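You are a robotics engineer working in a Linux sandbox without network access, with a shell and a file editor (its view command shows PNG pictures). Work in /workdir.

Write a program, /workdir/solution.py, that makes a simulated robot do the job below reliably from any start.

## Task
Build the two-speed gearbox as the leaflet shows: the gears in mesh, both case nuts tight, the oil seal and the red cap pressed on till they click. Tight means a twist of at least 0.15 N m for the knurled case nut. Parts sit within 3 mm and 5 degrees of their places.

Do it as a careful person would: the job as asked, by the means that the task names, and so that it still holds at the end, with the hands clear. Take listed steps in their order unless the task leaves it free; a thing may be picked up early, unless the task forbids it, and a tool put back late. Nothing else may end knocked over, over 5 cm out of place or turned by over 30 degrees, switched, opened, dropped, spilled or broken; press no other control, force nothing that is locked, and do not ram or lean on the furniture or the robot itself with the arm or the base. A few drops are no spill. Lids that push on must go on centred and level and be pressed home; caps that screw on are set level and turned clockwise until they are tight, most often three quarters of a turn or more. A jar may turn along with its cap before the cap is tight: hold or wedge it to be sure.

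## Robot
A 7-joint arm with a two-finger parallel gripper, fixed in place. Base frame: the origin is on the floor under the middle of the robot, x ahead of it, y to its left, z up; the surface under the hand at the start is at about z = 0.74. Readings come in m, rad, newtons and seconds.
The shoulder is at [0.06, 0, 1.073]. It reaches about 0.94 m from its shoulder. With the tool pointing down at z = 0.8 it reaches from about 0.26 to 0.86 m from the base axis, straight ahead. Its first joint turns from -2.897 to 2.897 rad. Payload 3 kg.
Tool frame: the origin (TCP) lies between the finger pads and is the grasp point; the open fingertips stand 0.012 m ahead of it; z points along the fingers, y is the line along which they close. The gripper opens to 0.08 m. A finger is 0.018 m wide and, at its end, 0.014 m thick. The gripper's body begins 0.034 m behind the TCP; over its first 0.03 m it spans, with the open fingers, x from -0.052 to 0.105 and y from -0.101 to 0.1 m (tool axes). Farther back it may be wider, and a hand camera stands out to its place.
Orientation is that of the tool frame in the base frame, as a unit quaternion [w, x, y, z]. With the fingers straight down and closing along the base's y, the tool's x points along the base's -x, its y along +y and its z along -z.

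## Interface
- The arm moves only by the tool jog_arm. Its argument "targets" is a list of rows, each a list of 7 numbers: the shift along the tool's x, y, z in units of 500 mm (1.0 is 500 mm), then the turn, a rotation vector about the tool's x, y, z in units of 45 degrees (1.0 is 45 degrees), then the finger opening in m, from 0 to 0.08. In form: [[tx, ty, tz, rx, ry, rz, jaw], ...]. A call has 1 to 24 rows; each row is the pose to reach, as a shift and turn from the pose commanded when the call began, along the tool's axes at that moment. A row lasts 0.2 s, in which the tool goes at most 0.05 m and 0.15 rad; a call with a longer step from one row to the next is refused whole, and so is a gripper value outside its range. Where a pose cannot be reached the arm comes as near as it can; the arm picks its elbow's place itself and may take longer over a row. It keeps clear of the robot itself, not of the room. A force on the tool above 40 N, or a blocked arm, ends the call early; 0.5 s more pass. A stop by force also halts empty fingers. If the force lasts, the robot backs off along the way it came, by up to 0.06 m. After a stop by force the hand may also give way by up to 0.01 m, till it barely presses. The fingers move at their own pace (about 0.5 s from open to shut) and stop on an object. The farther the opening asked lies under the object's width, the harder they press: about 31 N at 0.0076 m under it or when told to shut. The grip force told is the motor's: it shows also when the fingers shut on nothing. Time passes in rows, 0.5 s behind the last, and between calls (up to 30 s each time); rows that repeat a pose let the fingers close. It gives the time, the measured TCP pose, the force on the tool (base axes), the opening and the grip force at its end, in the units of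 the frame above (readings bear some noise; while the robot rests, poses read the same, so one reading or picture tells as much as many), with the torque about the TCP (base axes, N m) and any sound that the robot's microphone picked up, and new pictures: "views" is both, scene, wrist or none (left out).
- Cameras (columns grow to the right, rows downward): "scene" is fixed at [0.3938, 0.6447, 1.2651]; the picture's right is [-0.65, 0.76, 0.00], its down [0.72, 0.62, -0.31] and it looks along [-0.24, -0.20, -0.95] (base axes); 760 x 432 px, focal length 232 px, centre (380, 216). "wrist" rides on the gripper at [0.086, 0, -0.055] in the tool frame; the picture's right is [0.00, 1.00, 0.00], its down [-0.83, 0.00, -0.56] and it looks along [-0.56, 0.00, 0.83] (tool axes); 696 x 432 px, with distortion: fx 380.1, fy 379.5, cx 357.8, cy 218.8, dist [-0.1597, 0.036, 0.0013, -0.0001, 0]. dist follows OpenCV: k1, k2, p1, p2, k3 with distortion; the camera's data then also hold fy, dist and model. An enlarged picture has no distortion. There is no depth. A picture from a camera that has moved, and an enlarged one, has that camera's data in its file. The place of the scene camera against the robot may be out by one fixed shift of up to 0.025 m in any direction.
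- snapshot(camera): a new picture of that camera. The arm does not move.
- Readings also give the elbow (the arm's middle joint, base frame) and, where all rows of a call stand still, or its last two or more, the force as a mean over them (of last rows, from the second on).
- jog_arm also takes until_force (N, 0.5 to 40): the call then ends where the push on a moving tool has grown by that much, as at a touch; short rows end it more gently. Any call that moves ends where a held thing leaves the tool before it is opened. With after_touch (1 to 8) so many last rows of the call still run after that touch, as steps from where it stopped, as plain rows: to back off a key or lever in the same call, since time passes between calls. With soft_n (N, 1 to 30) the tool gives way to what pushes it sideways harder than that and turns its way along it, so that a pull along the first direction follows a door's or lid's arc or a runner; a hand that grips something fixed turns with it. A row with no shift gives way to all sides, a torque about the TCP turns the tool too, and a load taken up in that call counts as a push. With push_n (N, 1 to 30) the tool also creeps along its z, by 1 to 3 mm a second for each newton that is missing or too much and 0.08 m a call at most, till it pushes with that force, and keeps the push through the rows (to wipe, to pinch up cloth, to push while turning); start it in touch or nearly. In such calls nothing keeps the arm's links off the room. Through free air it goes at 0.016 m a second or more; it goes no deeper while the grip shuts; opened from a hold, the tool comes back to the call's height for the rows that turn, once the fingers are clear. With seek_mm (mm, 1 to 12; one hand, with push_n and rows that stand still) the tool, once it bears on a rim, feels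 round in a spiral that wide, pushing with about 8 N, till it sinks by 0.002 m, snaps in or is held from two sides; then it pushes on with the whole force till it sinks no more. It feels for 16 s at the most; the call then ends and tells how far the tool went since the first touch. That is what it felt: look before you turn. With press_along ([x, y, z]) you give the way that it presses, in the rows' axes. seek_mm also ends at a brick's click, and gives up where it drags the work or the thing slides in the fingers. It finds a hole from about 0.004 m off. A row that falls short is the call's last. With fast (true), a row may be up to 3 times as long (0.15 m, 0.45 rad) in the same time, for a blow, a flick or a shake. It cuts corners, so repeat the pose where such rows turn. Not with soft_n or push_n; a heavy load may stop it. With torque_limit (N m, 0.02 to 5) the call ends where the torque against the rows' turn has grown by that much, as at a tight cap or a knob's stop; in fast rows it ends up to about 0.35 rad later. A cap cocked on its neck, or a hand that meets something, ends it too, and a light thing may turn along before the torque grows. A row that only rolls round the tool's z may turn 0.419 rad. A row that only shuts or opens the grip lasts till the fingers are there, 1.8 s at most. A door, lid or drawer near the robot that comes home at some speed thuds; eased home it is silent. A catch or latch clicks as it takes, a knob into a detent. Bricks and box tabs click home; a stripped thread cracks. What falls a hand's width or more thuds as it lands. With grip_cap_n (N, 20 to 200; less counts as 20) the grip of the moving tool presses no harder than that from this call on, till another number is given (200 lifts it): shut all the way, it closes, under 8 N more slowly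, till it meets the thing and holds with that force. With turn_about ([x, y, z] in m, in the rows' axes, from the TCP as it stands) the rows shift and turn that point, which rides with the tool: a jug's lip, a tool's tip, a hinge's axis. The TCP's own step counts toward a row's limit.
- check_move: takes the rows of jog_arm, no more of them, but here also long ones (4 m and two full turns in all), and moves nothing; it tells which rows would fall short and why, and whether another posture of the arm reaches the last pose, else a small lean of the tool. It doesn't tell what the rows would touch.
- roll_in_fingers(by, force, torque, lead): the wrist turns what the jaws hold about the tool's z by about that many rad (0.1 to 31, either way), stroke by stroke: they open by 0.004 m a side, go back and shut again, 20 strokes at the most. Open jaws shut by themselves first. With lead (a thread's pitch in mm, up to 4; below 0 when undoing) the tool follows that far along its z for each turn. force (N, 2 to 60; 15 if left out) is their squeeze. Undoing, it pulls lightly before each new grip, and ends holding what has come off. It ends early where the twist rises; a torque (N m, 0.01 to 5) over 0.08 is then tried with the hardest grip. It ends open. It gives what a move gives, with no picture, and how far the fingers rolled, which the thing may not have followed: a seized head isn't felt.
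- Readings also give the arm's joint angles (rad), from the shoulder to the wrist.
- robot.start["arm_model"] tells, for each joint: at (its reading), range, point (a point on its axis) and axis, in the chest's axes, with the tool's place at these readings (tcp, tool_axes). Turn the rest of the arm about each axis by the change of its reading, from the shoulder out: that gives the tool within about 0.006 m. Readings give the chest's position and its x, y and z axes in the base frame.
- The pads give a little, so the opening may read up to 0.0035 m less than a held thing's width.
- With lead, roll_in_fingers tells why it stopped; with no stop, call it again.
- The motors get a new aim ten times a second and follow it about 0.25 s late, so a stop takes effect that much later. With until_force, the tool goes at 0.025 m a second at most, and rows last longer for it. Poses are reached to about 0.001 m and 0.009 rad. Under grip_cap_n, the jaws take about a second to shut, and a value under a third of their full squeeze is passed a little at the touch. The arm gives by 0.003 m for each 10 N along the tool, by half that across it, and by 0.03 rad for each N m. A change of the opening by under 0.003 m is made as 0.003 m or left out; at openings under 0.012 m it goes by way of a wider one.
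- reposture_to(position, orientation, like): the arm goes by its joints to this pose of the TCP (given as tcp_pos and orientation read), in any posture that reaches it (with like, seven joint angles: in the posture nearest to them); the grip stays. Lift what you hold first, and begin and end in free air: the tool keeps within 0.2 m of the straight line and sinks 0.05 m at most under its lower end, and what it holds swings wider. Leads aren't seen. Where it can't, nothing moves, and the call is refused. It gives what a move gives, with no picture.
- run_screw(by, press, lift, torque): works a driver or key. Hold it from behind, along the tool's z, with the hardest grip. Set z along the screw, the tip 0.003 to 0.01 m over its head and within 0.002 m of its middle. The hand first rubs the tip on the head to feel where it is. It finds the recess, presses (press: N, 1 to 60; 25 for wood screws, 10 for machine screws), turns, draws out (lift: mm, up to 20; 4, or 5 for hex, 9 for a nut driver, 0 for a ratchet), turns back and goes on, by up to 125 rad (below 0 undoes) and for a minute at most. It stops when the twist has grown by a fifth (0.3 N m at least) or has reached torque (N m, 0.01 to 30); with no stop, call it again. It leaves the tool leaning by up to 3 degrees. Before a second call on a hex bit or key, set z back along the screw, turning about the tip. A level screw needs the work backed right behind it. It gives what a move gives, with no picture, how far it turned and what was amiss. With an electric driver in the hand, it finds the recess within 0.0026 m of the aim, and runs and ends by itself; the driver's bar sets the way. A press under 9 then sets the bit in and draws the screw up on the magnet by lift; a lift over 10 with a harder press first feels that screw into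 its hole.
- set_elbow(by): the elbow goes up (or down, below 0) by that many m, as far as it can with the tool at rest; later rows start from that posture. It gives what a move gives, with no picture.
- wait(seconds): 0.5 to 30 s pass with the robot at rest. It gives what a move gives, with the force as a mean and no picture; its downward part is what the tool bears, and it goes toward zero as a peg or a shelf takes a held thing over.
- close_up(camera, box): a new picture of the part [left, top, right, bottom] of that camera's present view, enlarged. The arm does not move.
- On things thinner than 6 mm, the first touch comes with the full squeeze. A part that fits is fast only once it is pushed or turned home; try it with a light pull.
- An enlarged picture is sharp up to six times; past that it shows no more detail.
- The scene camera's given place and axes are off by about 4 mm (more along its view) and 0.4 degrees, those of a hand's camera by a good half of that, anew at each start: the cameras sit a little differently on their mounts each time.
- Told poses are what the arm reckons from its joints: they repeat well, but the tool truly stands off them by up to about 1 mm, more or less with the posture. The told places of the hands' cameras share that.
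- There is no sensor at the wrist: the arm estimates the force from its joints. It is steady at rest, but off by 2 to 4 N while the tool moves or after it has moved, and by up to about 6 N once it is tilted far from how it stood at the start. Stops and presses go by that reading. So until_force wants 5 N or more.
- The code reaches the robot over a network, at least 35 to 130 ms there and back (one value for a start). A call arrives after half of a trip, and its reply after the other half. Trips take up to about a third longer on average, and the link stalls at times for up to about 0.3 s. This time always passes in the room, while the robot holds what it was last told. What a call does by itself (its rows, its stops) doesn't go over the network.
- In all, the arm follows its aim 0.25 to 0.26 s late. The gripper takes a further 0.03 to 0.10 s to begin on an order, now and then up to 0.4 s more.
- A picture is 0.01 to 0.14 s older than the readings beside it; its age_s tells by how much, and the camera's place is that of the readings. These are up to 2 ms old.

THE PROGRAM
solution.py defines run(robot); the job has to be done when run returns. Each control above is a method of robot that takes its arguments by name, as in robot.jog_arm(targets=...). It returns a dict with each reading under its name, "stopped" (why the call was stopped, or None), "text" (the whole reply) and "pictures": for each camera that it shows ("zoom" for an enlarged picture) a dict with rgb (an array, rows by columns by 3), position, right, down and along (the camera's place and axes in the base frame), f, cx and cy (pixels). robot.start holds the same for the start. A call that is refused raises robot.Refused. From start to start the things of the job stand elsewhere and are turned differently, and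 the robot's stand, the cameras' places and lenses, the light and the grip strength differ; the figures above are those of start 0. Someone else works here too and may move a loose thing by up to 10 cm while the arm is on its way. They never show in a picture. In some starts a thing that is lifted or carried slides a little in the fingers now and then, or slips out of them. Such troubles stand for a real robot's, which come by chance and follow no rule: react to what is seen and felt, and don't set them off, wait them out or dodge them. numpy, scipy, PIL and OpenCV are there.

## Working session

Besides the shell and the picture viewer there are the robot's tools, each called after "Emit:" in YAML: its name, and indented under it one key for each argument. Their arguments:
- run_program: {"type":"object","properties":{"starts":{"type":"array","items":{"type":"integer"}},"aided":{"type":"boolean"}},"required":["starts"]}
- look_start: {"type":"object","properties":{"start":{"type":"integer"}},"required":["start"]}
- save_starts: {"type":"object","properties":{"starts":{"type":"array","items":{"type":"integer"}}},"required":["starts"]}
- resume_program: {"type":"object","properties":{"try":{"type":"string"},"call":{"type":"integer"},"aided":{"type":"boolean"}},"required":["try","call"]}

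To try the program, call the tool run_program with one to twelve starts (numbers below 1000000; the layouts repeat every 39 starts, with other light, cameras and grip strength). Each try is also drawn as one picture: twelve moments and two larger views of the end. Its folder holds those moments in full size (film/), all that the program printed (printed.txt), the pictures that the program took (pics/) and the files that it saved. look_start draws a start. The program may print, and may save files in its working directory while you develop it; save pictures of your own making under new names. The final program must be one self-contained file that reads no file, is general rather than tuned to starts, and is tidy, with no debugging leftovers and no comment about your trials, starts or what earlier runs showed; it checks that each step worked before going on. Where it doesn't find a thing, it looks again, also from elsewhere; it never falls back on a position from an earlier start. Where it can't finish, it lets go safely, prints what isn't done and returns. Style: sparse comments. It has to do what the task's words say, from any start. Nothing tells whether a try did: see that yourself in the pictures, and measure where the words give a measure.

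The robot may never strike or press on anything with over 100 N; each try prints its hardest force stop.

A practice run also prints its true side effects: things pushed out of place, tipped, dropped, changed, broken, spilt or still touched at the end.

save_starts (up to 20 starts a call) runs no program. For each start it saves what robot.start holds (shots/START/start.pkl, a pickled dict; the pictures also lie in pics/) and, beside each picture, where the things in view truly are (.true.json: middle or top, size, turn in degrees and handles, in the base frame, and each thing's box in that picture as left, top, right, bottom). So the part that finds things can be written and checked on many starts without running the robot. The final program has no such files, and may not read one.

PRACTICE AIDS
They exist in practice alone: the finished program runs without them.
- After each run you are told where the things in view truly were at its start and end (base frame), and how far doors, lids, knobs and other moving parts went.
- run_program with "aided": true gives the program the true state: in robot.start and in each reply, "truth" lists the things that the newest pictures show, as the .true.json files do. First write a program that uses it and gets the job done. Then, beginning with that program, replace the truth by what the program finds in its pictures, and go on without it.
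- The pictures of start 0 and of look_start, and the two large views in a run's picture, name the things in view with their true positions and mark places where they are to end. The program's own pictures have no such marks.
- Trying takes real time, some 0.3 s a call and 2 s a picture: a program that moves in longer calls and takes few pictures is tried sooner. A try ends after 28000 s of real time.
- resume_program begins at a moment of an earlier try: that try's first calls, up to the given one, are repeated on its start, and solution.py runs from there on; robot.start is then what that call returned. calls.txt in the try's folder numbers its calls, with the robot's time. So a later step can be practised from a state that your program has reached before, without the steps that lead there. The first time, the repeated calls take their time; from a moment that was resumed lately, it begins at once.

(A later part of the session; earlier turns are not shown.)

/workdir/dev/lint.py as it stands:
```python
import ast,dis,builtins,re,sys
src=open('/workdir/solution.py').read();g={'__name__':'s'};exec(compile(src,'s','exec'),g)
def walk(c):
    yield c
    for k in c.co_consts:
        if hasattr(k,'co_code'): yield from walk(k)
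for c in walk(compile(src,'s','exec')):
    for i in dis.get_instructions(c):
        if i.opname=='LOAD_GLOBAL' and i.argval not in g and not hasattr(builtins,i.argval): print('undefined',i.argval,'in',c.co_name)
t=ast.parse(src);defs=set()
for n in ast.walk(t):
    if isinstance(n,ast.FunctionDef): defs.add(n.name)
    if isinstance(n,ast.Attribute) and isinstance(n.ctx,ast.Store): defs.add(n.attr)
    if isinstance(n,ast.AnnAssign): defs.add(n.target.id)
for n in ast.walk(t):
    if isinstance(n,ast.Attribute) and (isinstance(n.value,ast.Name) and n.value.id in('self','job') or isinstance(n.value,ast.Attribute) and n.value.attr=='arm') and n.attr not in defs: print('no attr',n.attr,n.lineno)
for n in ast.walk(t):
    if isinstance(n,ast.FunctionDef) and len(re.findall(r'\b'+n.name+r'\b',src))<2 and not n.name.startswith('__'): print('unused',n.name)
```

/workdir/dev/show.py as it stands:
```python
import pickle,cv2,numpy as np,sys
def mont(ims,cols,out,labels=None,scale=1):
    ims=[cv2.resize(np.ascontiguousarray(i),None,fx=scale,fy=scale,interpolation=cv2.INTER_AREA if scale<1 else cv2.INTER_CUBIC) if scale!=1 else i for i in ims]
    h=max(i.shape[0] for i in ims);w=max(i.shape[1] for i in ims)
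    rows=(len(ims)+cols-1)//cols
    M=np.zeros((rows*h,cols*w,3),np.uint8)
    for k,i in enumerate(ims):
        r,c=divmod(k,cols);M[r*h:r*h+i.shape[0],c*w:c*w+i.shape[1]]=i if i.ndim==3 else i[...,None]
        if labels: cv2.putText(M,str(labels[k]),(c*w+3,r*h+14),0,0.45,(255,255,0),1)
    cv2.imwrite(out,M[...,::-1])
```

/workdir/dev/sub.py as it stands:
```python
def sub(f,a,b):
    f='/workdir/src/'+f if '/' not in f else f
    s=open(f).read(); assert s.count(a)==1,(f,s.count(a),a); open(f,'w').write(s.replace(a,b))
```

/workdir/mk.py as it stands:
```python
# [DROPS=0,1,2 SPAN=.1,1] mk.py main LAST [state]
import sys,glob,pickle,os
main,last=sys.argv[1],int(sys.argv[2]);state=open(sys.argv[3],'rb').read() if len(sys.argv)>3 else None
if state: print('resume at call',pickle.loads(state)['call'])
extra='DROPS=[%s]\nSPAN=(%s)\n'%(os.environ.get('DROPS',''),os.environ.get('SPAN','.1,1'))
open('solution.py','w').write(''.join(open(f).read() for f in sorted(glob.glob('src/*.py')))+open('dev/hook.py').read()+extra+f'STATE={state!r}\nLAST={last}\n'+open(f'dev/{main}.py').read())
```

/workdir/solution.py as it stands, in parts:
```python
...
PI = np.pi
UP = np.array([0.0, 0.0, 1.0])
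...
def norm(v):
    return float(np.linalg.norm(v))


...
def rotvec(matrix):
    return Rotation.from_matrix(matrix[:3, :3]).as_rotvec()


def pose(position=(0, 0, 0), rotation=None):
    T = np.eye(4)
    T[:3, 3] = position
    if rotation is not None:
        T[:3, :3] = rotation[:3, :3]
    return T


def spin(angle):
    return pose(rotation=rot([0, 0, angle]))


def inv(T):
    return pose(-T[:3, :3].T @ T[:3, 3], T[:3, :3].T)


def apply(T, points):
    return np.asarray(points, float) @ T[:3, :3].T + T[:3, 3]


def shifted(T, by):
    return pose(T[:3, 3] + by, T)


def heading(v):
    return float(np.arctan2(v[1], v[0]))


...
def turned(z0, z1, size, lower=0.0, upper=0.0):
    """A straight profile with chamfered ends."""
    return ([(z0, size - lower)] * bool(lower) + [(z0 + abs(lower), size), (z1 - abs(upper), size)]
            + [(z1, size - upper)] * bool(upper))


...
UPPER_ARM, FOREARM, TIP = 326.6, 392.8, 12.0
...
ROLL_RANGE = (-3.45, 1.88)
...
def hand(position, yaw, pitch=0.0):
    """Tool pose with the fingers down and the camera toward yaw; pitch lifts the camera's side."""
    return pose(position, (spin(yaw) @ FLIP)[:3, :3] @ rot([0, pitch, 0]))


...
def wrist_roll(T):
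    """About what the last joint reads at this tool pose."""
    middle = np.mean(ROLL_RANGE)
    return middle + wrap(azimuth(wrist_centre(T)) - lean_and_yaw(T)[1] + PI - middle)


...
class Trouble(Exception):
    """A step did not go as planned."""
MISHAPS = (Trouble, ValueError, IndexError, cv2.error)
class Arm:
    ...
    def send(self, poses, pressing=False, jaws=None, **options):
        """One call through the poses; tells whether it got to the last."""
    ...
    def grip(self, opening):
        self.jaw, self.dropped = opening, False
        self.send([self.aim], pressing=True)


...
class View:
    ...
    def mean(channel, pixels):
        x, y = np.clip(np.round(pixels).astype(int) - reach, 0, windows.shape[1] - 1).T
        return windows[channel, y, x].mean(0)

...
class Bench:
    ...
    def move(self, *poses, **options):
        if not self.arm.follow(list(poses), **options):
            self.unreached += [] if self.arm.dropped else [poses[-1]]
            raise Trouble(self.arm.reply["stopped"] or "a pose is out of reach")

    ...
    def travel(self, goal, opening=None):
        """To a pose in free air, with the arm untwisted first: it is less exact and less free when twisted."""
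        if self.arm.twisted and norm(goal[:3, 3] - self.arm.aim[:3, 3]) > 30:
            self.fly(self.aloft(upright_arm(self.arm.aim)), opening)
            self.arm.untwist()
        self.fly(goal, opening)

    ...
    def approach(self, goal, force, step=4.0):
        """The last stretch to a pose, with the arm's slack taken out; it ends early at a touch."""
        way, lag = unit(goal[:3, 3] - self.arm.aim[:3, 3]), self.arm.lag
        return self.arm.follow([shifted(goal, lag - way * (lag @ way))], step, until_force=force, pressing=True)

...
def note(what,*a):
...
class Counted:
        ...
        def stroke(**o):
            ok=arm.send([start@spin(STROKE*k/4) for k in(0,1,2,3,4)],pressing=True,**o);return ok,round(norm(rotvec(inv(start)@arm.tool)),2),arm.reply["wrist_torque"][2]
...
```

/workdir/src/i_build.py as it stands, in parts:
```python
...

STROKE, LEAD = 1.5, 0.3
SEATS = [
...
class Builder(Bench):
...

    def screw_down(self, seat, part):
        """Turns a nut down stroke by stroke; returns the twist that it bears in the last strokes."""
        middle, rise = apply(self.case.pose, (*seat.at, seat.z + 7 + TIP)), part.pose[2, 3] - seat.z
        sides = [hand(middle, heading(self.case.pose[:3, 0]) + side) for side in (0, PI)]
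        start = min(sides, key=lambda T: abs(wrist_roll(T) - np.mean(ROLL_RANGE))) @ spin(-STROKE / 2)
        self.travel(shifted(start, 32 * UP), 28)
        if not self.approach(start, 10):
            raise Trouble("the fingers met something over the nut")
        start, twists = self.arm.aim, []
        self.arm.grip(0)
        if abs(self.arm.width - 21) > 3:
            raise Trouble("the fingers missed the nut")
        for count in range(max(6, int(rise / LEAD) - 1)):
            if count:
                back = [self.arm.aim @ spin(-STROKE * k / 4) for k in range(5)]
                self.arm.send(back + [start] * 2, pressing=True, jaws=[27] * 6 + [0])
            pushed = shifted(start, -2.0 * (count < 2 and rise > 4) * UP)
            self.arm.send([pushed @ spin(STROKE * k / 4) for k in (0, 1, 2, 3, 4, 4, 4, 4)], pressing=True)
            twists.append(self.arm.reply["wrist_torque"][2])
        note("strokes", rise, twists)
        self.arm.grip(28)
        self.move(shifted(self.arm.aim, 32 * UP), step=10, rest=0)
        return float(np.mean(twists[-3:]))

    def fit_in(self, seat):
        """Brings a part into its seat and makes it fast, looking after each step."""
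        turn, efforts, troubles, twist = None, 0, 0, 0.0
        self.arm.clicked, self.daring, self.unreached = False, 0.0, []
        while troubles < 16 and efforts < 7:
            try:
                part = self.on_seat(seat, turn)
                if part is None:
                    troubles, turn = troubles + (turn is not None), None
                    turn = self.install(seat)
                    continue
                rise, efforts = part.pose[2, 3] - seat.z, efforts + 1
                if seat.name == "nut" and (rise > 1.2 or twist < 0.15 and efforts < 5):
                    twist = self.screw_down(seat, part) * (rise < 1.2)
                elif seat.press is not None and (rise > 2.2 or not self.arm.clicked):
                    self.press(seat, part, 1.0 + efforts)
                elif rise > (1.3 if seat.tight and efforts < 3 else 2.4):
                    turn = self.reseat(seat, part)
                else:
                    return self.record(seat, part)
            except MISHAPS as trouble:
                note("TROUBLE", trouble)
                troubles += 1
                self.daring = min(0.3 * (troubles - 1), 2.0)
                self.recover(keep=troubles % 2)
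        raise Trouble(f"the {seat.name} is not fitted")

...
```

```bash
cd /workdir; cat dev/sub.py; python3 - <<'E'
exec(open('dev/sub.py').read())
s=open('src/i_build.py').read()
a=s.index("    def screw_down(");b=s.index("    def fit_in(")
new='''    def stroke(self, start, push=0.0, **options):
        """Grips a nut anew at start and turns it clockwise; returns how far the hand turned."""
        back = norm(rotvec(inv(start) @ self.arm.aim))
        self.arm.send([self.arm.aim @ spin(-back * k / 4) for k in range(5)] + [start] * 2, pressing=True, jaws=[27] * 6 + [0])
        if abs(self.arm.width - 21) > 3:
            raise Trouble("the fingers missed the nut")
        self.arm.send([shifted(start, -push * UP) @ spin(STROKE * k / 4) for k in range(5)], pressing=True, **options)
        return norm(rotvec(inv(start) @ self.arm.tool))

    def screw_down(self, seat, part):
        """Turns a nut down as hard as the fingers can; tells whether it then stands TWIST stroke after stroke."""
        middle, rise = apply(self.case.pose, (*seat.at, seat.z + 7 + TIP)), part.pose[2, 3] - seat.z
        sides = [hand(middle, heading(self.case.pose[:3, 0]) + side) for side in (0, PI)]
        start = min(sides, key=lambda T: abs(wrist_roll(T) - np.mean(ROLL_RANGE))) @ spin(-STROKE / 2)
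        self.travel(shifted(start, 32 * UP), 28)
        if not self.approach(start, 10):
            raise Trouble("the fingers met something over the nut")
        start, self.arm.jaw, stops = self.arm.aim, 0, []
        for count in range(max(3, int(rise / LEAD))):
            self.stroke(start, 2.0 * (count < 2 and rise > 4))
        while rise < 1.2 and len(stops) < 12 and sum(stops[-5:]) < 4:
            stops.append(self.stroke(start, torque_limit=TWIST) < 0.7)
        note("strokes", rise, [int(stop) for stop in stops])
        self.arm.grip(28)
        self.move(shifted(self.arm.aim, 32 * UP), step=10, rest=0)
        return sum(stops[-5:]) >= 4

'''
s=s[:a]+new+s[b:]
open('src/i_build.py','w').write(s)
sub('i_build.py','STROKE, LEAD = 1.5, 0.3','STROKE, LEAD, TWIST = 1.5, 0.27, 0.2     # a nut\'s turn and descent in one stroke, and the N m that it must stand')
sub('i_build.py','turn, efforts, troubles, twist = None, 0, 0, 0.0','turn, efforts, troubles, tight = None, 0, 0, False')
sub('i_build.py','''(rise > 1.2 or twist < 0.15 and efforts < 5):
                    twist = self.screw_down(seat, part) * (rise < 1.2)''','''(rise > 1.2 or not tight):
                    tight = self.screw_down(seat, part)''')
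sub('i_build.py','while troubles < 16 and efforts < 7:','while troubles < 16 and efforts < 9:')
E
cat > final.py <<'E'
import glob,re,ast
text=''.join(open(f).read() for f in sorted(glob.glob('src/*.py')))+open('dev/final.py').read()
lines=text.splitlines(True)
for node in sorted((n for n in ast.walk(ast.parse(text)) if isinstance(n,ast.Expr) and isinstance(n.value,ast.Call) and getattr(n.value.func,'id','')=='note'),key=lambda n:-n.lineno):
    del lines[node.lineno-1:node.end_lineno]
text=re.sub(r'except MISHAPS as trouble:\n(?!\s+print)','except MISHAPS:\n',''.join(lines))
open('solution.py','w').write(text.rstrip()+'\n');compile(text,'s','exec');print(len(text.splitlines()),'lines', 'note' in text)
E
python3 final.py; python3 -m pyflakes solution.py 2>&1 | head; python3 dev/lint.py; head -30 solution.py; cp solution.py bak/final_00.py; python3 mk.py main1 20
```

```text
def sub(f,a,b):
    f='/workdir/src/'+f if '/' not in f else f
    s=open(f).read(); assert s.count(a)==1,(f,s.count(a),a); open(f,'w').write(s.replace(a,b))
1950 lines False
python3.13: No module named pyflakes
no attr NORMALS 129
unused run
"""Builds the two-speed gearbox. Lengths are in millimetres; poses are 4x4 matrices in the base frame."""
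import contextlib
import copy
import functools
import itertools
from dataclasses import dataclass

import cv2
import numpy as np
from scipy.spatial import KDTree
from scipy.spatial.transform import Rotation

PI = np.pi
UP = np.array([0.0, 0.0, 1.0])


# ---------------------------------------------------------------- geometry

def unit(v):
    v = np.asarray(v, float)
    return v / (np.linalg.norm(v, axis=-1, keepdims=True) + 1e-12)


def norm(v):
    return float(np.linalg.norm(v))


def wrap(angle, period=2 * PI):
    return (angle + period / 2) % period - period / 2
```

Emit:
run_program:
  starts: [2,9,17,18,28,7]

```text
start 2: the program ran to its end; ended at 1638 s after 1042 calls; force stops 0; side effects: none; picture: runs/035_start2/film.png
truly, at the start (base frame, m): gearbox case middle [0.571, 0.284, 0.787], turned -45.0 degrees; ball bearing middle [0.3, 0.389, 0.754], turned -47.0 degrees; ball bearing middle [0.481, 0.411, 0.753], turned 166.0 degrees; long main shaft middle [0.351, 0.437, 0.791], turned -47.0 degrees; short lay shaft middle [0.245, 0.367, 0.768], turned -103.0 degrees; large gear middle [0.764, 0.14, 0.753], turned -41.0 degrees; small pinion middle [0.737, 0.281, 0.75], turned -5.0 degrees; black selector ring middle [0.828, -0.061, 0.751], turned -31.0 degrees; bronze spacer middle [0.712, 0.173, 0.755], turned -177.0 degrees; large brass gear middle [0.856, 0.16, 0.753], turned -56.0 degrees; small brass gear middle [0.871, -0.001, 0.753], turned -45.0 degrees; thrust washer middle [0.776, 0.016, 0.758], turned -45.0 degrees; brass dowel middle [0.482, 0.35, 0.751], turned -142.0 degrees; brass dowel middle [0.416, 0.442, 0.76], turned 19.0 degrees; green case gasket middle [0.244, 0.497, 0.758], turned -47.0 degrees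; gearbox cover middle [0.347, 0.576, 0.773], turned -41.0 degrees
truly, at the end (base frame, m): gearbox case middle [0.571, 0.285, 0.787], turned -45.0 degrees; long main shaft middle [0.558, 0.299, 0.811], turned -75.0 degrees; green case gasket middle [0.571, 0.285, 0.785], turned -45.0 degrees; gearbox cover middle [0.572, 0.285, 0.809], turned -45.0 degrees; chain sprocket middle [0.597, -0.024, 0.75], turned 52.0 degrees; knurled case nut middle [0.613, 0.244, 0.828], turned -128.0 degrees; knurled case nut middle [0.664, 0.122, 0.755], turned -38.0 degrees; green oil seal middle [0.743, -0.011, 0.753], turned -29.0 degrees; gear board middle [0.73, 0.069, 0.748], turned -45.0 degrees; gearbox leaflet middle [0.799, 0.436, 0.873], turned -46.0 degrees
<run_path>.Trouble: the nut is not fitted | 17 troubles

start 9: the program ran to its end; ended at 962 s after 567 calls; force stops 0; side effects: none; picture: runs/035_start9/film.png
truly, at the start (base frame, m): gearbox case middle [0.211, 0.634, 0.787], turned -8.0 degrees; ball bearing middle [0.004, 0.722, 0.751], turned -101.0 degrees; ball bearing middle [-0.071, 0.723, 0.751], turned 82.0 degrees; long main shaft middle [-0.017, 0.53, 0.791], turned 0.0 degrees; short lay shaft middle [0.043, 0.406, 0.768], turned 120.0 degrees; large gear middle [0.334, 0.437, 0.753], turned 95.0 degrees; small pinion middle [0.536, 0.432, 0.753], turned 177.0 degrees; black selector ring middle [0.415, 0.458, 0.755], turned -164.0 degrees; bronze spacer middle [0.602, 0.558, 0.755], turned -178.0 degrees; large brass gear middle [0.593, 0.654, 0.753], turned -170.0 degrees; small brass gear middle [0.498, 0.543, 0.753], turned 102.0 degrees; thrust washer middle [0.546, 0.561, 0.758], turned 1.0 degrees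; green case gasket middle [-0.134, 0.493, 0.758], turned 0.0 degrees; gearbox cover middle [-0.172, 0.668, 0.773], turned 178.0 degrees; chain sprocket middle [0.397, 0.663, 0.753], turned 176.0 degrees; knurled case nut middle [0.101, 0.661, 0.751], turned -86.0 degrees
truly, at the end (base frame, m): gearbox case middle [0.211, 0.634, 0.787], turned -9.0 degrees; green case gasket middle [0.211, 0.634, 0.785], turned -8.0 degrees; gearbox cover middle [0.211, 0.634, 0.809], turned -8.0 degrees; chain sprocket middle [0.397, 0.663, 0.753], turned 176.0 degrees; knurled case nut middle [0.101, 0.661, 0.751], turned -86.0 degrees; knurled case nut middle [0.268, 0.626, 0.828], turned 6.0 degrees; green oil seal middle [0.409, 0.569, 0.753], turned 48.0 degrees; red shaft cap middle [0.532, 0.609, 0.755], turned -164.0 degrees; gearbox shaft board middle [-0.062, 0.565, 0.75], turned 0.0 degrees; gearbox leaflet middle [0.222, 0.867, 0.873], turned 1.0 degrees; gear board middle [0.475, 0.565, 0.748], turned 1.0 degrees
<run_path>.Trouble: the nut is not fitted | 16 troubles

start 17: the program ran to its end; ended at 648 s after 281 calls; force stops 16, the hardest at 118 N; side effects: gb lay on the floor; picture: runs/035_start17/film.png
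truly, at the start (base frame, m): gearbox case middle [0.536, 0.32, 0.787], turned -45.0 degrees; ball bearing middle [0.236, 0.397, 0.754], turned -55.0 degrees; ball bearing middle [0.443, 0.533, 0.754], turned 137.0 degrees; long main shaft middle [0.293, 0.437, 0.791], turned -55.0 degrees; short lay shaft middle [0.157, 0.371, 0.748], turned 139.0 degrees; large gear middle [0.52, 0.155, 0.751], turned -104.0 degrees; small pinion middle [0.597, -0.02, 0.75], turned 32.0 degrees; black selector ring middle [0.67, 0.049, 0.755], turned -67.0 degrees; bronze spacer middle [0.634, 0.273, 0.751], turned 46.0 degrees; large brass gear middle [0.66, 0.173, 0.753], turned 46.0 degrees; small brass gear middle [0.788, 0.025, 0.753], turned -107.0 degrees; thrust washer middle [0.741, 0.051, 0.758], turned -45.0 degrees; brass dowel middle [0.406, 0.342, 0.751], turned 153.0 degrees; green case gasket middle [0.195, 0.511, 0.758], turned -55.0 degrees; gearbox cover middle [0.34, 0.617, 0.773], turned 180.0 degrees; chain sprocket middle [0.747, 0.238, 0.753], turned -157.0 degrees
truly, at the end (base frame, m): gearbox case middle [0.536, 0.32, 0.787], turned -45.0 degrees; ball bearing middle [0.522, 0.333, 0.775], turned 61.0 degrees; long main shaft middle [0.293, 0.437, 0.791], turned -55.0 degrees; short lay shaft middle [0.414, 0.384, 0.008], turned 115.0 degrees; large gear middle [0.52, 0.155, 0.751], turned -104.0 degrees; green case gasket middle [0.195, 0.511, 0.758], turned -55.0 degrees; gearbox cover middle [0.34, 0.617, 0.773], turned 180.0 degrees; knurled case nut middle [0.273, 0.348, 0.755], turned -153.0 degrees; gear board middle [0.695, 0.104, 0.748], turned -45.0 degrees
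<run_path>.Trouble: the lay shaft is not fitted | 16 troubles

start 18: the program ran to its end; ended at 3227 s after 1659 calls; force stops 0; side effects: none; picture: runs/035_start18/film.png
truly, at the start (base frame, m): gearbox case middle [0.489, -0.213, 0.787], turned 87.0 degrees; ball bearing middle [0.365, 0.016, 0.754], turned -92.0 degrees; ball bearing middle [0.356, 0.057, 0.754], turned -141.0 degrees; long main shaft middle [0.435, 0.013, 0.791], turned -92.0 degrees; short lay shaft middle [0.438, -0.082, 0.777], turned 2.0 degrees; large gear middle [0.424, -0.626, 0.751], turned -144.0 degrees; black selector ring middle [0.636, -0.518, 0.755], turned 59.0 degrees; bronze spacer middle [0.44, -0.437, 0.755], turned 160.0 degrees; large brass gear middle [0.55, -0.394, 0.753], turned -171.0 degrees; small brass gear middle [0.421, -0.512, 0.753], turned 18.0 degrees; thrust washer middle [0.51, -0.538, 0.758], turned -90.0 degrees; brass dowel middle [0.396, -0.041, 0.76], turned 68.0 degrees; brass dowel middle [0.629, -0.07, 0.744], turned -89.0 degrees; green case gasket middle [0.403, 0.132, 0.758], turned -92.0 degrees; gearbox cover middle [0.593, 0.121, 0.773], turned -42.0 degrees; chain sprocket middle [0.668, -0.386, 0.752], turned -87.0 degrees
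truly, at the end (base frame, m): gearbox case middle [0.488, -0.212, 0.787], turned 88.0 degrees; long main shaft middle [0.49, -0.225, 0.814], turned -115.0 degrees; short lay shaft middle [0.49, -0.189, 0.799], turned 5.0 degrees; large gear middle [0.488, -0.234, 0.791], turned -110.0 degrees; large brass gear middle [0.49, -0.226, 0.81], turned -173.0 degrees; small brass gear middle [0.49, -0.188, 0.809], turned 64.0 degrees; thrust washer middle [0.49, -0.224, 0.815], turned -59.0 degrees; brass dowel middle [0.535, -0.195, 0.786], turned 54.0 degrees; brass dowel middle [0.687, -0.259, 0.744], turned -179.0 degrees; green case gasket middle [0.403, 0.132, 0.758], turned -92.0 degrees; gearbox cover middle [0.593, 0.121, 0.773], turned -42.0 degrees; chain sprocket middle [0.668, -0.386, 0.752], turned -87.0 degrees; knurled case nut middle [0.473, 0.03, 0.755], turned 6.0 degrees; knurled case nut middle [0.516, -0.062, 0.755], turned -144.0 degrees; green oil seal middle [0.36, -0.471, 0.75], turned 124.0 degrees; red shaft cap middle [0.644, -0.289, 0.746], turned 107.0 degrees
<run_path>.Trouble: the dowel is not fitted | 18 troubles

start 28: the program ran to its end; ended at 257 s after 168 calls; force stops 0; side effects: none; picture: runs/035_start28/film.png
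truly, at the start (base frame, m): gearbox case middle [0.538, -0.318, 0.787], turned -88.0 degrees; ball bearing middle [0.357, -0.129, 0.751], turned 165.0 degrees; ball bearing middle [0.55, -0.165, 0.754], turned 106.0 degrees; long main shaft middle [0.48, -0.06, 0.791], turned -91.0 degrees; short lay shaft middle [0.703, 0.056, 0.748], turned -102.0 degrees; large gear middle [0.362, -0.562, 0.753], turned 71.0 degrees; small pinion middle [0.493, -0.681, 0.753], turned -84.0 degrees; black selector ring middle [0.406, -0.705, 0.755], turned -51.0 degrees; bronze spacer middle [0.642, -0.552, 0.755], turned -36.0 degrees; large brass gear middle [0.635, -0.628, 0.753], turned 20.0 degrees; small brass gear middle [0.529, -0.56, 0.753], turned -173.0 degrees; brass dowel middle [0.516, -0.03, 0.76], turned -45.0 degrees; brass dowel middle [0.652, -0.138, 0.76], turned 74.0 degrees; green case gasket middle [0.446, 0.058, 0.758], turned -91.0 degrees; gearbox cover middle [0.593, 0.054, 0.773], turned -91.0 degrees; chain sprocket middle [0.642, -0.487, 0.753], turned -41.0 degrees
truly, at the end (base frame, m): gearbox case middle [0.538, -0.318, 0.787], turned -88.0 degrees; long main shaft middle [0.48, -0.06, 0.791], turned -91.0 degrees; short lay shaft middle [0.733, 0.047, 0.748], turned -97.0 degrees; brass dowel middle [0.516, -0.03, 0.76], turned -45.0 degrees; brass dowel middle [0.652, -0.138, 0.76], turned 74.0 degrees; green case gasket middle [0.446, 0.058, 0.758], turned -91.0 degrees; gearbox cover middle [0.593, 0.054, 0.773], turned -91.0 degrees; knurled case nut middle [0.6, -0.127, 0.755], turned 13.0 degrees; gearbox shaft board middle [0.516, -0.016, 0.75], turned -91.0 degrees; gearbox leaflet middle [0.808, -0.209, 0.873], turned -85.0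 degrees
<run_path>.Trouble: the lay shaft is not fitted | 16 troubles

start 7: the program ran to its end; ended at 408 s after 226 calls; force stops 0; side effects: none; picture: runs/035_start7/film.png
truly, at the start (base frame, m): gearbox case middle [0.478, -0.106, 0.787], turned 90.0 degrees; ball bearing middle [0.608, 0.043, 0.754], turned -92.0 degrees; ball bearing middle [0.471, 0.027, 0.753], turned -142.0 degrees; long main shaft middle [0.487, 0.136, 0.791], turned -90.0 degrees; short lay shaft middle [0.668, 0.055, 0.777], turned -1.0 degrees; large gear middle [0.359, -0.269, 0.752], turned -23.0 degrees; small pinion middle [0.64, -0.399, 0.753], turned 159.0 degrees; black selector ring middle [0.596, -0.514, 0.755], turned -94.0 degrees; large brass gear middle [0.51, -0.268, 0.753], turned -90.0 degrees; small brass gear middle [0.359, -0.413, 0.751], turned -39.0 degrees; thrust washer middle [0.51, -0.438, 0.758], turned -90.0 degrees; brass dowel middle [0.373, 0.146, 0.76], turned 129.0 degrees; brass dowel middle [0.662, 0.123, 0.76], turned -88.0 degrees; green case gasket middle [0.45, 0.253, 0.758], turned -90.0 degrees; gearbox cover middle [0.663, 0.262, 0.773], turned 165.0 degrees; chain sprocket middle [0.583, -0.29, 0.753], turned 146.0 degrees
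truly, at the end (base frame, m): gearbox case middle [0.478, -0.106, 0.787], turned 90.0 degrees; ball bearing middle [0.477, -0.087, 0.775], turned 140.0 degrees; ball bearing middle [0.478, -0.126, 0.775], turned 17.0 degrees; long main shaft middle [0.478, -0.125, 0.811], turned -120.0 degrees; short lay shaft middle [0.478, -0.086, 0.799], turned -9.0 degrees; large gear middle [0.478, -0.125, 0.786], turned 19.0 degrees; small pinion middle [0.478, -0.087, 0.786], turned -69.0 degrees; black selector ring middle [0.596, -0.514, 0.755], turned -94.0 degrees; large brass gear middle [0.51, -0.268, 0.753], turned -90.0 degrees; small brass gear middle [0.359, -0.413, 0.751], turned -39.0 degrees; thrust washer middle [0.51, -0.438, 0.758], turned -90.0 degrees; brass dowel middle [0.373, 0.146, 0.76], turned 129.0 degrees; brass dowel middle [0.662, 0.123, 0.76], turned -88.0 degrees; green case gasket middle [0.45, 0.253, 0.758], turned -90.0 degrees; gearbox cover middle [0.663, 0.262, 0.773], turned 165.0 degrees; chain sprocket middle [0.583, -0.29, 0.753], turned 146.0 degrees
<run_path>.Trouble: the spacer is not fitted | 16 troubles
```

```bash
cd /workdir; cat dev/t.sh dev/l.sh; cp -r src bak/src_03; sed -n '/state 2 /,$p' runs/035_start17/lines.txt | cut -c1-170 | head -50
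```

```text
#!/bin/bash
# t.sh BATCH START [before] [after] [max]: the log round each trouble
/workdir/dev/l.sh $1 $2 | grep -v "case#.* 0\.[4-9]" | grep -v "\[jog_arm\] stopped.*left the tool" | grep -m${5:-4} -B${3:-3} -A${4:-2} TROUBLE
#!/bin/bash
# l.sh BATCH START
cut -c1-${W:-120} /workdir/runs/$1_start$2/lines.txt | grep -v '\[jog_arm\] stopped in row [0-9]*: touch$'
106 ==== state 2 lay shaft t=191 cpu=28
108 inspect#14 lay shaft 0.65 [156.9 369.9 748.8] tilt 96
108 nudge lay shaft [-23. -23.   0.]
116 spot 1 1 [('lay shaft', 95)] missing 0
118 inspect#15 lay shaft 0.43 [137.9 352.  749.2] tilt 97
120 inspect#16 lay shaft 0.43 [138.5 351.8 749.7] tilt 98
120 nudge lay shaft [-12. -30.   0.]
128 spot 1 1 [('lay shaft', 101)] missing 0
130 inspect#17 lay shaft 0.42 [123.3 329.9 749.9] tilt 99
132 inspect#18 lay shaft 0.48 [123.3 329.6 749.7] tilt 98
132 nudge lay shaft [-23. -23.   0.]
136   [jog_arm] heard: thud | None
140 spot 1 1 [('lay shaft', 0)] missing 0
142 inspect#19 lay shaft 0.00 [ 20.8 485.  768.5] tilt 0
142 spot 1 1 [('lay shaft', 93)] missing 0
144 inspect#20 lay shaft 0.15 [133.2 300.5 748.6] tilt 91
144 spot 1 1 [('lay shaft', 93)] missing 0
146 inspect#21 lay shaft 0.18 [158.  272.8 754.5] tilt 89
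154 untwist [ 2.15  0.    0.    2.42 -0.85  1.47 -0.16] [ 0.56  0.54  1.58  2.42 -0.85  1.47 -0.16] [-0.78501114  0.04650579 -0.34877952]
156 spot 4 1 [('lay shaft', 0)] missing 0
158 untwist [ 1.94  0.    0.    2.42 -0.88  1.52 -0.09] [ 1.8  -0.    0.08  2.47 -0.42  1.18 -0.46] [ 0.23252595 -0.54747192 -0.22266257]
160 inspect#22 main shaft 0.66 [292.9 437.2 791. ] tilt 0
160 spot 4 1 [('lay shaft', 95)] missing 0
162 inspect#23 lay shaft 0.03 [ 85.3 374.  768.5] tilt 0
162 spot 4 1 [('lay shaft', 0)] missing 0
164 inspect#24 lay shaft 0.01 [137.7 614.8 768.5] tilt 0
176 spot 6 1 [('lay shaft', 0)] missing 0
178 inspect#25 main shaft 0.67 [292.9 437.1 791. ] tilt 0
178 spot 6 1 [('lay shaft', 112)] missing 0
180 inspect#26 lay shaft 0.01 [191.9 712.9 768.5] tilt 0
180 spot 6 1 [('lay shaft', 112)] missing 0
182 inspect#27 lay shaft 0.01 [576.7 721.7 768.5] tilt 0
194 spot 6 1 [('lay shaft', 118)] missing 0
196 inspect#28 lay shaft 0.01 [460.6 573.9 768.5] tilt 0
196 spot 6 1 [('lay shaft', 110)] missing 0
198 inspect#29 lay shaft 0.12 [465.6 292.6 749. ] tilt 90
198 spot 6 1 [('lay shaft', 96)] missing 0
200 inspect#30 lay shaft 0.13 [456.6 -19.5 749. ] tilt 90
209 rummage lay shaft 0.43 [19.6  0.3 16. ] tilt 8
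211 inspect#31 lay shaft 0.15 [550.1 305.  756.4] tilt 9
217 spot 3 1 [('lay shaft', 0)] missing 0
218   [jog_arm] stopped in row 9: the force on the tool passed its limit at 118 N (the readings are from after the stop); the commanded pose is now the measured one
218 TROUBLE stopped in row 9: the force on the tool passed its limit at 118 N (the readings are from after the stop); the commanded pose is now the measured one
222 inspect#32 lay shaft 0.01 [ 808.5 -136.4  768.5] tilt 0
223   [jog_arm] stopped in row 7: the force on the tool passed its limit at 42 N (the readings are from after the stop); the commanded pose is now the measured one
223 TROUBLE stopped in row 7: the force on the tool passed its limit at 42 N (the readings are from after the stop); the commanded pose is now the measured one
228 spot 1 0 [] missing 1
229   [jog_arm] stopped in row 8: the force on the tool passed its limit at 59 N (the readings are from after the stop); the commanded pose is now the measured one
229 TROUBLE stopped in row 8: the force on the tool passed its limit at 59 N (the readings are from after the stop); the commanded pose is now the measured one
233 spot 1 1 [('lay shaft', 0)] missing 0
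```

```bash
cd /workdir; for s in 28 7 9; do echo == $s; grep -n "==== state" runs/035_start$s/lines.txt | tail -1; n=$(grep -n "==== state" runs/035_start$s/lines.txt | tail -1 | cut -d: -f1); tail -n +$n runs/035_start$s/lines.txt | cut -c1-150 | head -16; done; grep spot runs/035_start7/lines.txt | head -2 | cut -c1-300
```

```text
== 28
26:87 ==== state 2 lay shaft t=150 cpu=25
87 ==== state 2 lay shaft t=150 cpu=25
89 inspect#12 lay shaft 0.59 [705.   55.8 748.2] tilt 95
89 nudge lay shaft [ 30. -12.   0.]
98 spot 1 1 [('lay shaft', 92)] missing 0
101 inspect#13 lay shaft 0.62 [733.9  47.4 748.3] tilt 92
103 inspect#14 lay shaft 0.74 [733.9  47.2 748.1] tilt 93
103 TROUBLE there is no grip on the lay shaft
107 inspect#15 lay shaft 0.73 [734.1  47.1 748.3] tilt 92
107 TROUBLE there is no grip on the lay shaft
111 inspect#16 lay shaft 0.74 [734.   47.2 748. ] tilt 93
111 TROUBLE there is no grip on the lay shaft
115 inspect#17 lay shaft 0.74 [733.7  47.1 748.6] tilt 96
115 TROUBLE there is no grip on the lay shaft
119 inspect#18 lay shaft 0.74 [733.6  47.1 748.6] tilt 96
119 TROUBLE there is no grip on the lay shaft
123 inspect#19 lay shaft 0.74 [733.7  47.  748.4] tilt 95
== 7
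68:175 ==== state 6 spacer t=309 cpu=53
175 ==== state 6 spacer t=309 cpu=53
176   [jog_arm] stopped in row 15: the arm was blocked; the commanded pose is now the measured one
176 TROUBLE stopped in row 15: the arm was blocked; the commanded pose is now the measured one
179   [jog_arm] stopped in row 15: the arm was blocked (hand on something outside); the commanded pose is now the measured one
179 TROUBLE stopped in row 15: the arm was blocked (hand on something outside); the commanded pose is now the measured one
182   [jog_arm] stopped in row 11: the arm was blocked (hand on something outside); the commanded pose is now the measured one
182 TROUBLE stopped in row 11: the arm was blocked (hand on something outside); the commanded pose is now the measured one
185   [jog_arm] stopped in row 3: the arm was blocked; the commanded pose is now the measured one
185 TROUBLE stopped in row 3: the arm was blocked; the commanded pose is now the measured one
188   [jog_arm] stopped in row 11: the arm was blocked (hand on something outside); the commanded pose is now the measured one
188 TROUBLE stopped in row 11: the arm was blocked (hand on something outside); the commanded pose is now the measured one
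191   [jog_arm] stopped in row 12: the arm was blocked (hand on something outside); the commanded pose is now the measured one
191 TROUBLE stopped in row 12: the arm was blocked (hand on something outside); the commanded pose is now the measured one
194   [jog_arm] stopped in row 4: the arm was blocked; the commanded pose is now the measured one
194 TROUBLE stopped in row 4: the arm was blocked; the commanded pose is now the measured one
197   [jog_arm] stopped in row 2: the arm was blocked (hand on something outside); the commanded pose is now the measured one
== 9
185:500 ==== state 16 nut t=861 cpu=98
500 ==== state 16 nut t=861 cpu=98
502 inspect#101 nut 0.72 [100.7 661.  750.9] tilt 90
502 TROUBLE there is no grip on the nut
506 inspect#102 nut 0.71 [100.6 661.  750.9] tilt 90
506 TROUBLE there is no grip on the nut
510 inspect#103 nut 0.72 [100.6 661.  750.9] tilt 91
510 TROUBLE there is no grip on the nut
514 inspect#104 nut 0.70 [100.7 661.1 750.9] tilt 91
514 TROUBLE there is no grip on the nut
518 inspect#105 nut 0.71 [100.5 661.1 750.9] tilt 90
518 TROUBLE there is no grip on the nut
522 inspect#106 nut 0.71 [100.4 660.9 750.9] tilt 90
522 TROUBLE there is no grip on the nut
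526 inspect#107 nut 0.71 [100.5 661.  750.9] tilt 90
526 TROUBLE there is no grip on the nut
530 inspect#108 nut 0.71 [100.4 660.9 750.9] tilt 91
36 spot 10 20 [('small brass gear', 23), ('spacer', 27), ('large gear', 15), ('pinion', 14), ('gasket', 7)] missing 0
```

View /workdir/runs/035_start17/film.png

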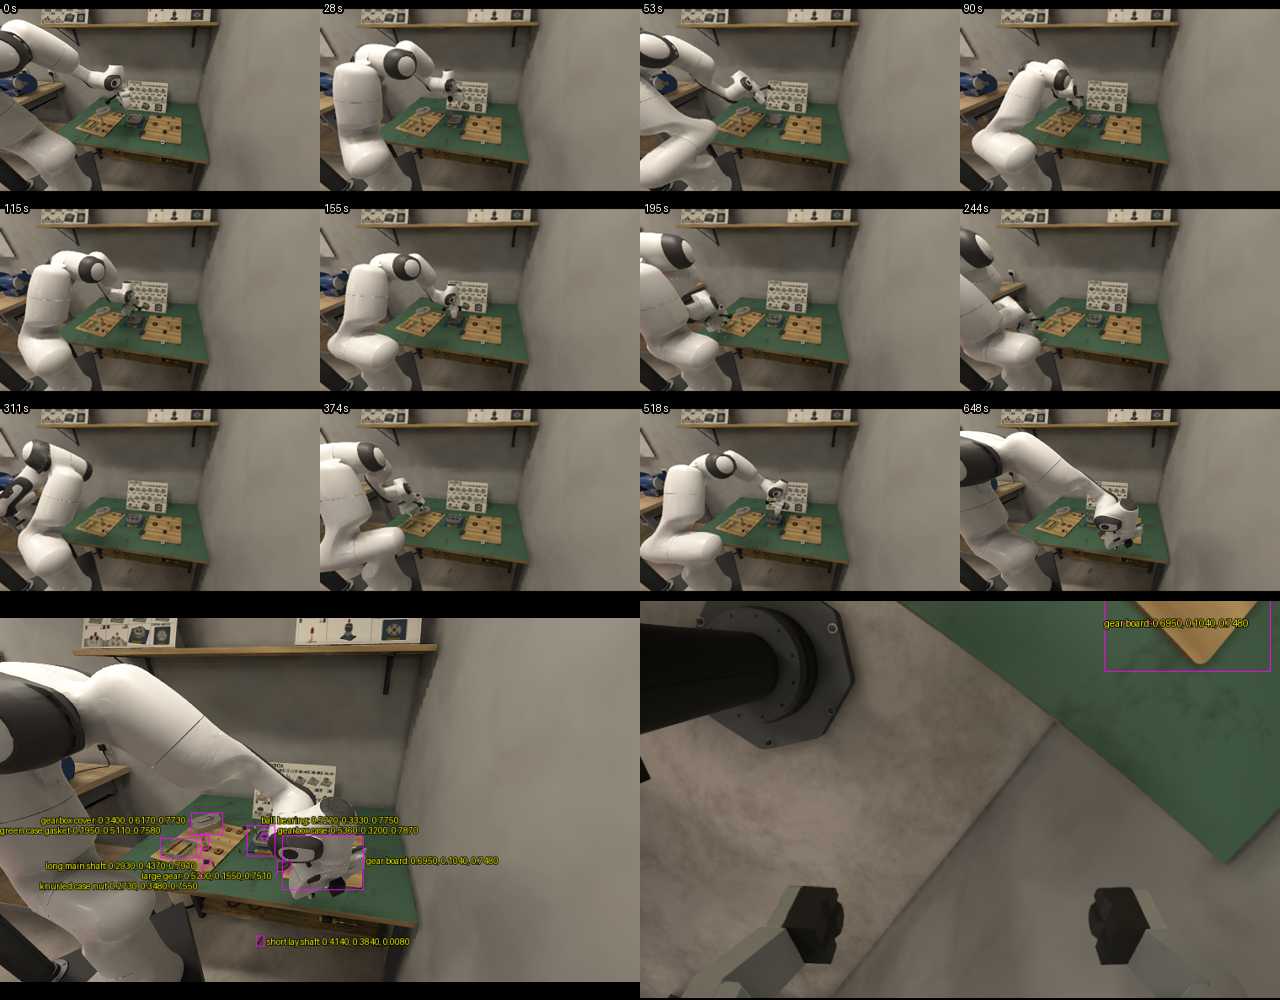

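View /workdir/runs/035_start7/film.png

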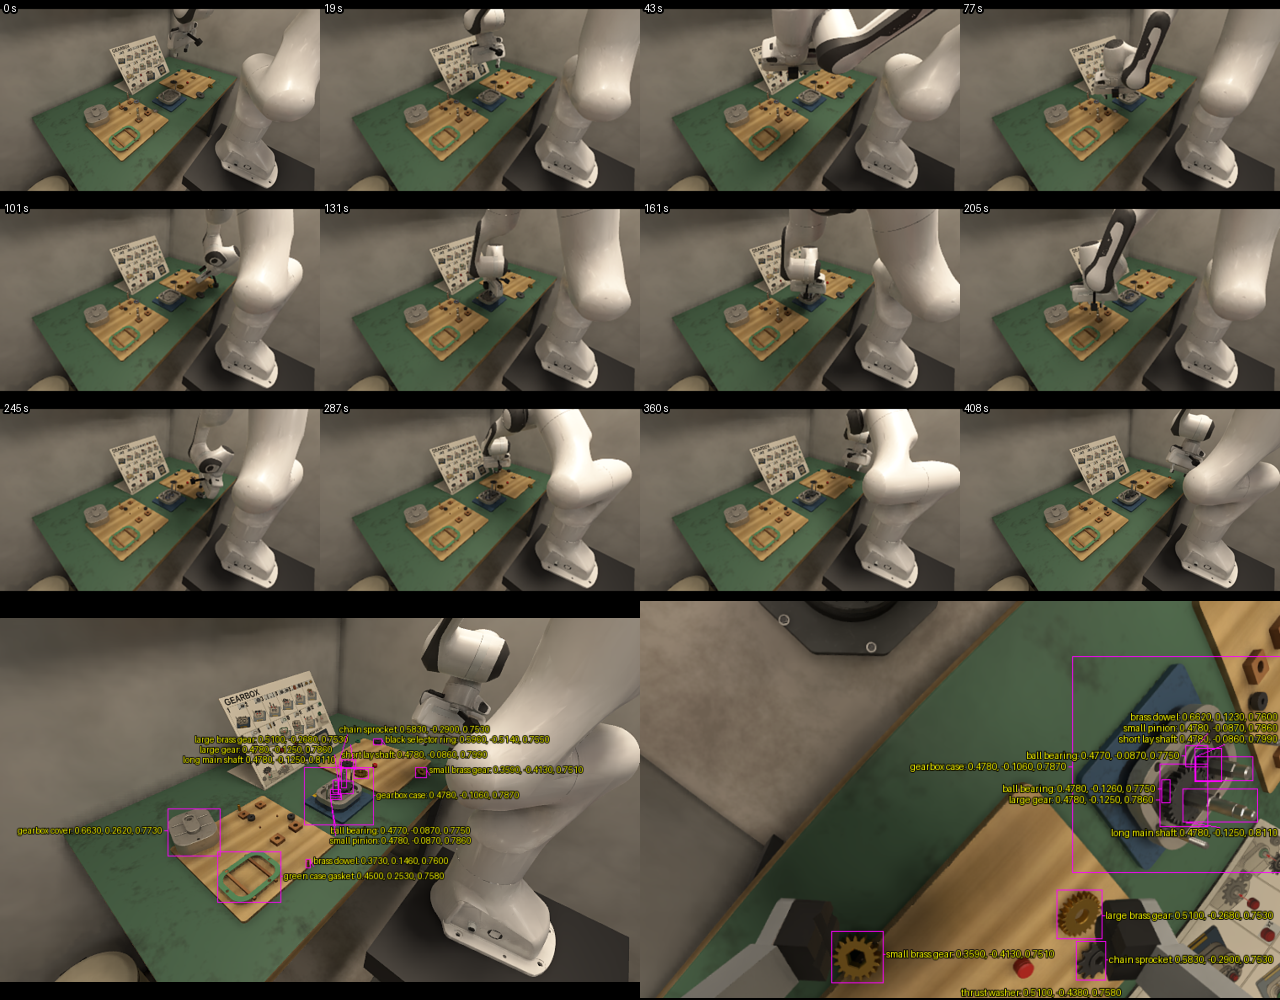

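```bash
cd /workdir; for s in 2 18; do echo == $s; n=$(grep -n "==== state" runs/035_start$s/lines.txt | tail -1 | cut -d: -f1); head -n $n runs/035_start$s/lines.txt | grep -c "TROUBLE"; tail -n +$n runs/035_start$s/lines.txt | grep -v "touch$" | cut -c1-130 | head -32; done; ls shots | wc -l; cat dev/lib.py dev/dry.py dev/ortho_all.py
```

```text
== 2
1
404 ==== state 15 nut t=647 cpu=82
406 inspect#92 nut 0.73 [276.9 304.1 742. ] tilt 0
409 gripped nut 21.00 22 44.50
412 held#93 nut 0.65 -0.06 0.39 0.34 | 0.1 0.3 -0.8
413 case#94  0.63 0.47 0.26 0.14 | -0.0 -0.0 -0.2
416 lower nut 88.70 89.83 [-0.  -0.3  0. ] -1.00 1.20 2.70 21.00
420 case#95  0.59 -0.19 -0.03 -0.09 | -0.1 -0.0 0.2
421 fitted#96 nut 0.36 58.14 -0.23 81.31 | 0.0 0.0 1.7
423 case#97  0.59 0.15 -0.07 0.30 | -0.1 -0.0 -0.1
424 fitted#98 nut 0.37 57.93 -0.01 81.33 | 0.1 0.7 0.2
427 case#99  0.64 -0.02 -0.20 0.37 | -0.0 -0.0 0.0
428 fitted#100 nut 0.49 57.66 0.34 79.73 | 0.4 0.4 -0.6
441   [jog_arm] stopped in row 5: the torque grew by the amount asked; the commanded pose is now the measured one
451   [jog_arm] stopped in row 4: the torque grew by the amount asked; the commanded pose is now the measured one
461 strokes -1.77 [0, 0, 0, 0, 0, 0, 1, 0, 0, 0, 0, 0]
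466 case#101  0.58 -0.02 0.19 0.42 | -0.0 -0.0 0.3
467 fitted#102 nut 0.31 57.91 -0.26 81.00 | -0.5 0.4 1.6
469 case#103  0.57 -0.07 0.19 0.38 | -0.0 0.0 -0.4
470 fitted#104 nut 0.35 57.96 -0.17 81.20 | -0.0 -0.0 0.7
473 case#105  0.63 -0.07 -0.15 0.09 | -0.0 -0.0 0.1
474 fitted#106 nut 0.60 57.78 0.02 79.29 | 0.1 -0.3 -2.0
487   [jog_arm] stopped in row 4: the torque grew by the amount asked; the commanded pose is now the measured one
507 strokes -2.21 [0, 1, 0, 0, 0, 0, 0, 0, 0, 0, 0, 0]
512 case#107  0.60 0.05 0.12 0.46 | -0.0 -0.0 0.2
513 fitted#108 nut 0.31 57.91 -0.20 81.15 | -0.0 0.0 1.2
515 case#109  0.59 -0.09 0.05 0.31 | -0.0 -0.0 -0.1
516 fitted#110 nut 0.35 57.69 -0.14 81.73 | -0.4 0.6 -1.4
519 case#111  0.65 0.11 -0.26 -0.06 | -0.0 -0.0 -0.0
520 fitted#112 nut 0.30 57.83 -0.28 80.89 | -0.0 0.2 -2.5
522 spot 1 0 [] missing 1
533 rummage nut 0.57 [57.6 -0.2 88.8] tilt 179
535 inspect#113 nut 0.59 [611.4 243.4 826.8] tilt 178
== 18
2
364 ==== state 12 dowel t=596 cpu=78
366 inspect#77 dowel 0.77 [628.4 -72.8 749. ] tilt 86
366 nudge dowel [32.  0.  0.]
373 spot 1 1 [('dowel', 89)] missing 0
375 inspect#78 dowel 0.84 [628.9 -69.5 744.1] tilt 90
377 inspect#79 dowel 0.83 [628.8 -69.6 744.2] tilt 90
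377 nudge dowel [  0. -32.   0.]
384 spot 1 1 [('dowel', 86)] missing 0
386 inspect#80 dowel 0.83 [628.4 -98.6 744. ] tilt 90
388 inspect#81 dowel 0.86 [628.5 -98.6 744.1] tilt 90
388 nudge dowel [  0. -32.   0.]
390 untwist [-0.17  0.    0.    2.49  0.08  0.45 -3.38] [ 1.72  0.   -1.89  2.49  0.08  0.45 -3.38] [0.16045042 0.18012101 0.51362
397 untwist [-0.2   0.    0.    2.49 -0.18  0.66 -3.2 ] [ 0.3  -0.   -0.49  2.5  -0.01  0.64 -3.32] [ 0.04064217 -0.29711737 -0.3 
399 spot 1 1 [('dowel', 75)] missing 0
401 inspect#82 dowel 0.84 [ 628.1 -129.7  744. ] tilt 90
403 inspect#83 dowel 0.89 [ 628.3 -129.4  744. ] tilt 90
403 nudge dowel [-12. -30.   0.]
405 untwist [-0.22  0.    0.    2.49  0.1   0.46 -3.45] [ 1.81  0.   -2.03  2.49  0.1   0.46 -3.45] [-0.04235537  0.22255569 -0.19
412 untwist [-0.25  0.    0.    2.49 -0.18  0.66 -2.86] [ 0.07 -0.   -0.3   2.5  -0.01  0.65 -2.98] [-0.07174238  0.02728789 -0.2 
414 spot 1 1 [('dowel', 87)] missing 0
416 inspect#84 dowel 0.83 [ 618.2 -154.1  744.1] tilt 90
418 inspect#85 dowel 0.86 [ 618.6 -154.1  744.2] tilt 90
418 nudge dowel [  0. -32.   0.]
426 spot 1 1 [('dowel', 89)] missing 0
428 inspect#86 dowel 0.81 [ 618.7 -180.2  744.1] tilt 90
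430 inspect#87 dowel 0.88 [ 618.7 -180.2  744.1] tilt 90
430 nudge dowel [ 0. 32.  0.]
439 spot 1 1 [('dowel', 87)] missing 0
441 inspect#88 dowel 0.82 [ 618.1 -150.8  744.1] tilt 90
443 inspect#89 dowel 0.83 [ 618.4 -150.8  744.2] tilt 90
443 nudge dowel [  0. -32.   0.]
449 TROUBLE the dowel could not be taken
42
import sys,pickle,glob,json,time; sys.path.insert(0,'/workdir/dev')
from show import mont
for _f in sorted(glob.glob('/workdir/src/*.py')): exec(compile(open(_f).read(),_f,'exec'))
np.set_printoptions(precision=2,suppress=True,linewidth=170)
def draw(v,items,k=1,crop=None,most=1500):
    im=cv2.resize(v.rgb,None,fx=k,fy=k,interpolation=cv2.INTER_CUBIC).copy()
    for sh,T in items:
        p,_=sh.edges(apply(inv(T),v.eye),most);p=apply(T,p);p=p[v.shows(p)]
        for u in np.round((v.project(p)+.5)*k-.5).astype(int): im[u[1],u[0]]=(255,0,255)
    if crop is not None:
        c=(v.project(crop[0])+.5)*k;r=crop[1]*v.scale(crop[0])*k
        im=cv2.resize(cv2.getRectSubPix(im,(int(2*r),int(2*r)),tuple(map(float,c))),(crop[2],crop[2]),interpolation=cv2.INTER_AREA)
    return im
def truth(s):
    T=[]
    for c in('scene','wrist'):
        for t in json.load(open(f'/workdir/shots/{s%39}/pics/000_{c}.true.json'))['things']:
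            if not any(u['name']==t['name'] and u['centre']==t['centre'] for u in T): T.append(t)
    return T
def note(*a): pass
def getlog(run):
    L=pickle.load(open(f'/workdir/runs/{run}/log.pkl','rb'))
    for e in L:
        v=View.__new__(View);v.__dict__.update(e['view']);v.rgb=v.rgb if v.rgb.ndim==3 else cv2.imdecode(v.rgb,1);e['v']=v
    return L
def use(e):
    View.mount,View.cast=e['mount'],e['cast'];e['v'].forget();return e['v']
def runpic(p):
    from PIL import Image
    j=json.load(open(p+'.json'));j['rgb']=np.array(Image.open(p+'.png').convert('RGB'));return j
# dry.py RUN STATE: job object from a saved state
exec(open('/workdir/dev/lib.py').read())
def note(*a): print(*[x for x in a if not isinstance(x,(View,Thing))])
class R: start=pickle.load(open('/workdir/shots/0/start.pkl','rb'))
def job_of(run,k):
    d=pickle.load(open(f'/workdir/runs/{run}/state{k:02d}.pkl','rb'));job=Builder(R)
    job.frame=d['frame'];job.leaflet=Thing(*d['leaflet']);job.case=Thing(*d['case']);job.wanted=d['wanted']
    job.boards,job.loose,job.fitted=([Thing(*t) for t in d[k]] for k in('boards','loose','fitted'))
    job.arm.aim,job.arm.jaw,View.mount,View.cast=d['aim'],d['jaw'],d['mount'],d['cast']
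    return job
import pickle,json,cv2,numpy as np,sys
sys.path.insert(0,'dev')
from show import mont
ims=[]
for s in range(39):
    d=pickle.load(open(f'shots/{s}/start.pkl','rb'));p=d['pictures']['scene']
    xs=np.arange(-0.4,1.15,0.005);ys=np.arange(1.1,-0.95,-0.005)
    X,Y=np.meshgrid(xs,ys);P=np.stack([X,Y,np.full_like(X,0.75)],-1)-p['position']
    z=P@p['along'];z=np.where(z>0.01,z,1e-6)
    im=cv2.remap(p['rgb'],(p['cx']+p['f']*(P@p['right'])/z).astype('f'),(p['cy']+p['f']*(P@p['down'])/z).astype('f'),cv2.INTER_LINEAR)
    cv2.circle(im,(int(0.46/0.005),int(1.1/0.005)),int(0.8/0.005),(255,0,0),1)
    cv2.circle(im,(int(0.46/0.005),int(1.1/0.005)),3,(255,0,0),1)
    ims.append(im)
mont(ims[:20],5,'v/m1.png',list(range(20)))
mont(ims[20:],5,'v/m2.png',list(range(20,39)))
from scipy.spatial.transform import Rotation as Rot
for s in range(0,39,5):
    d=pickle.load(open(f'shots/{s}/start.pkl','rb'));p=d['pictures']['wrist'];q=d['orientation']
    R=Rot.from_quat([*q[1:],q[0]]).as_matrix()
    print(s,np.round(R.T@(p['position']-d['tcp_pos']),4),np.round(R.T@p['along'],4),p['f'],p['cx'],p['cy'],p['dist'],p['rgb'].shape)
```

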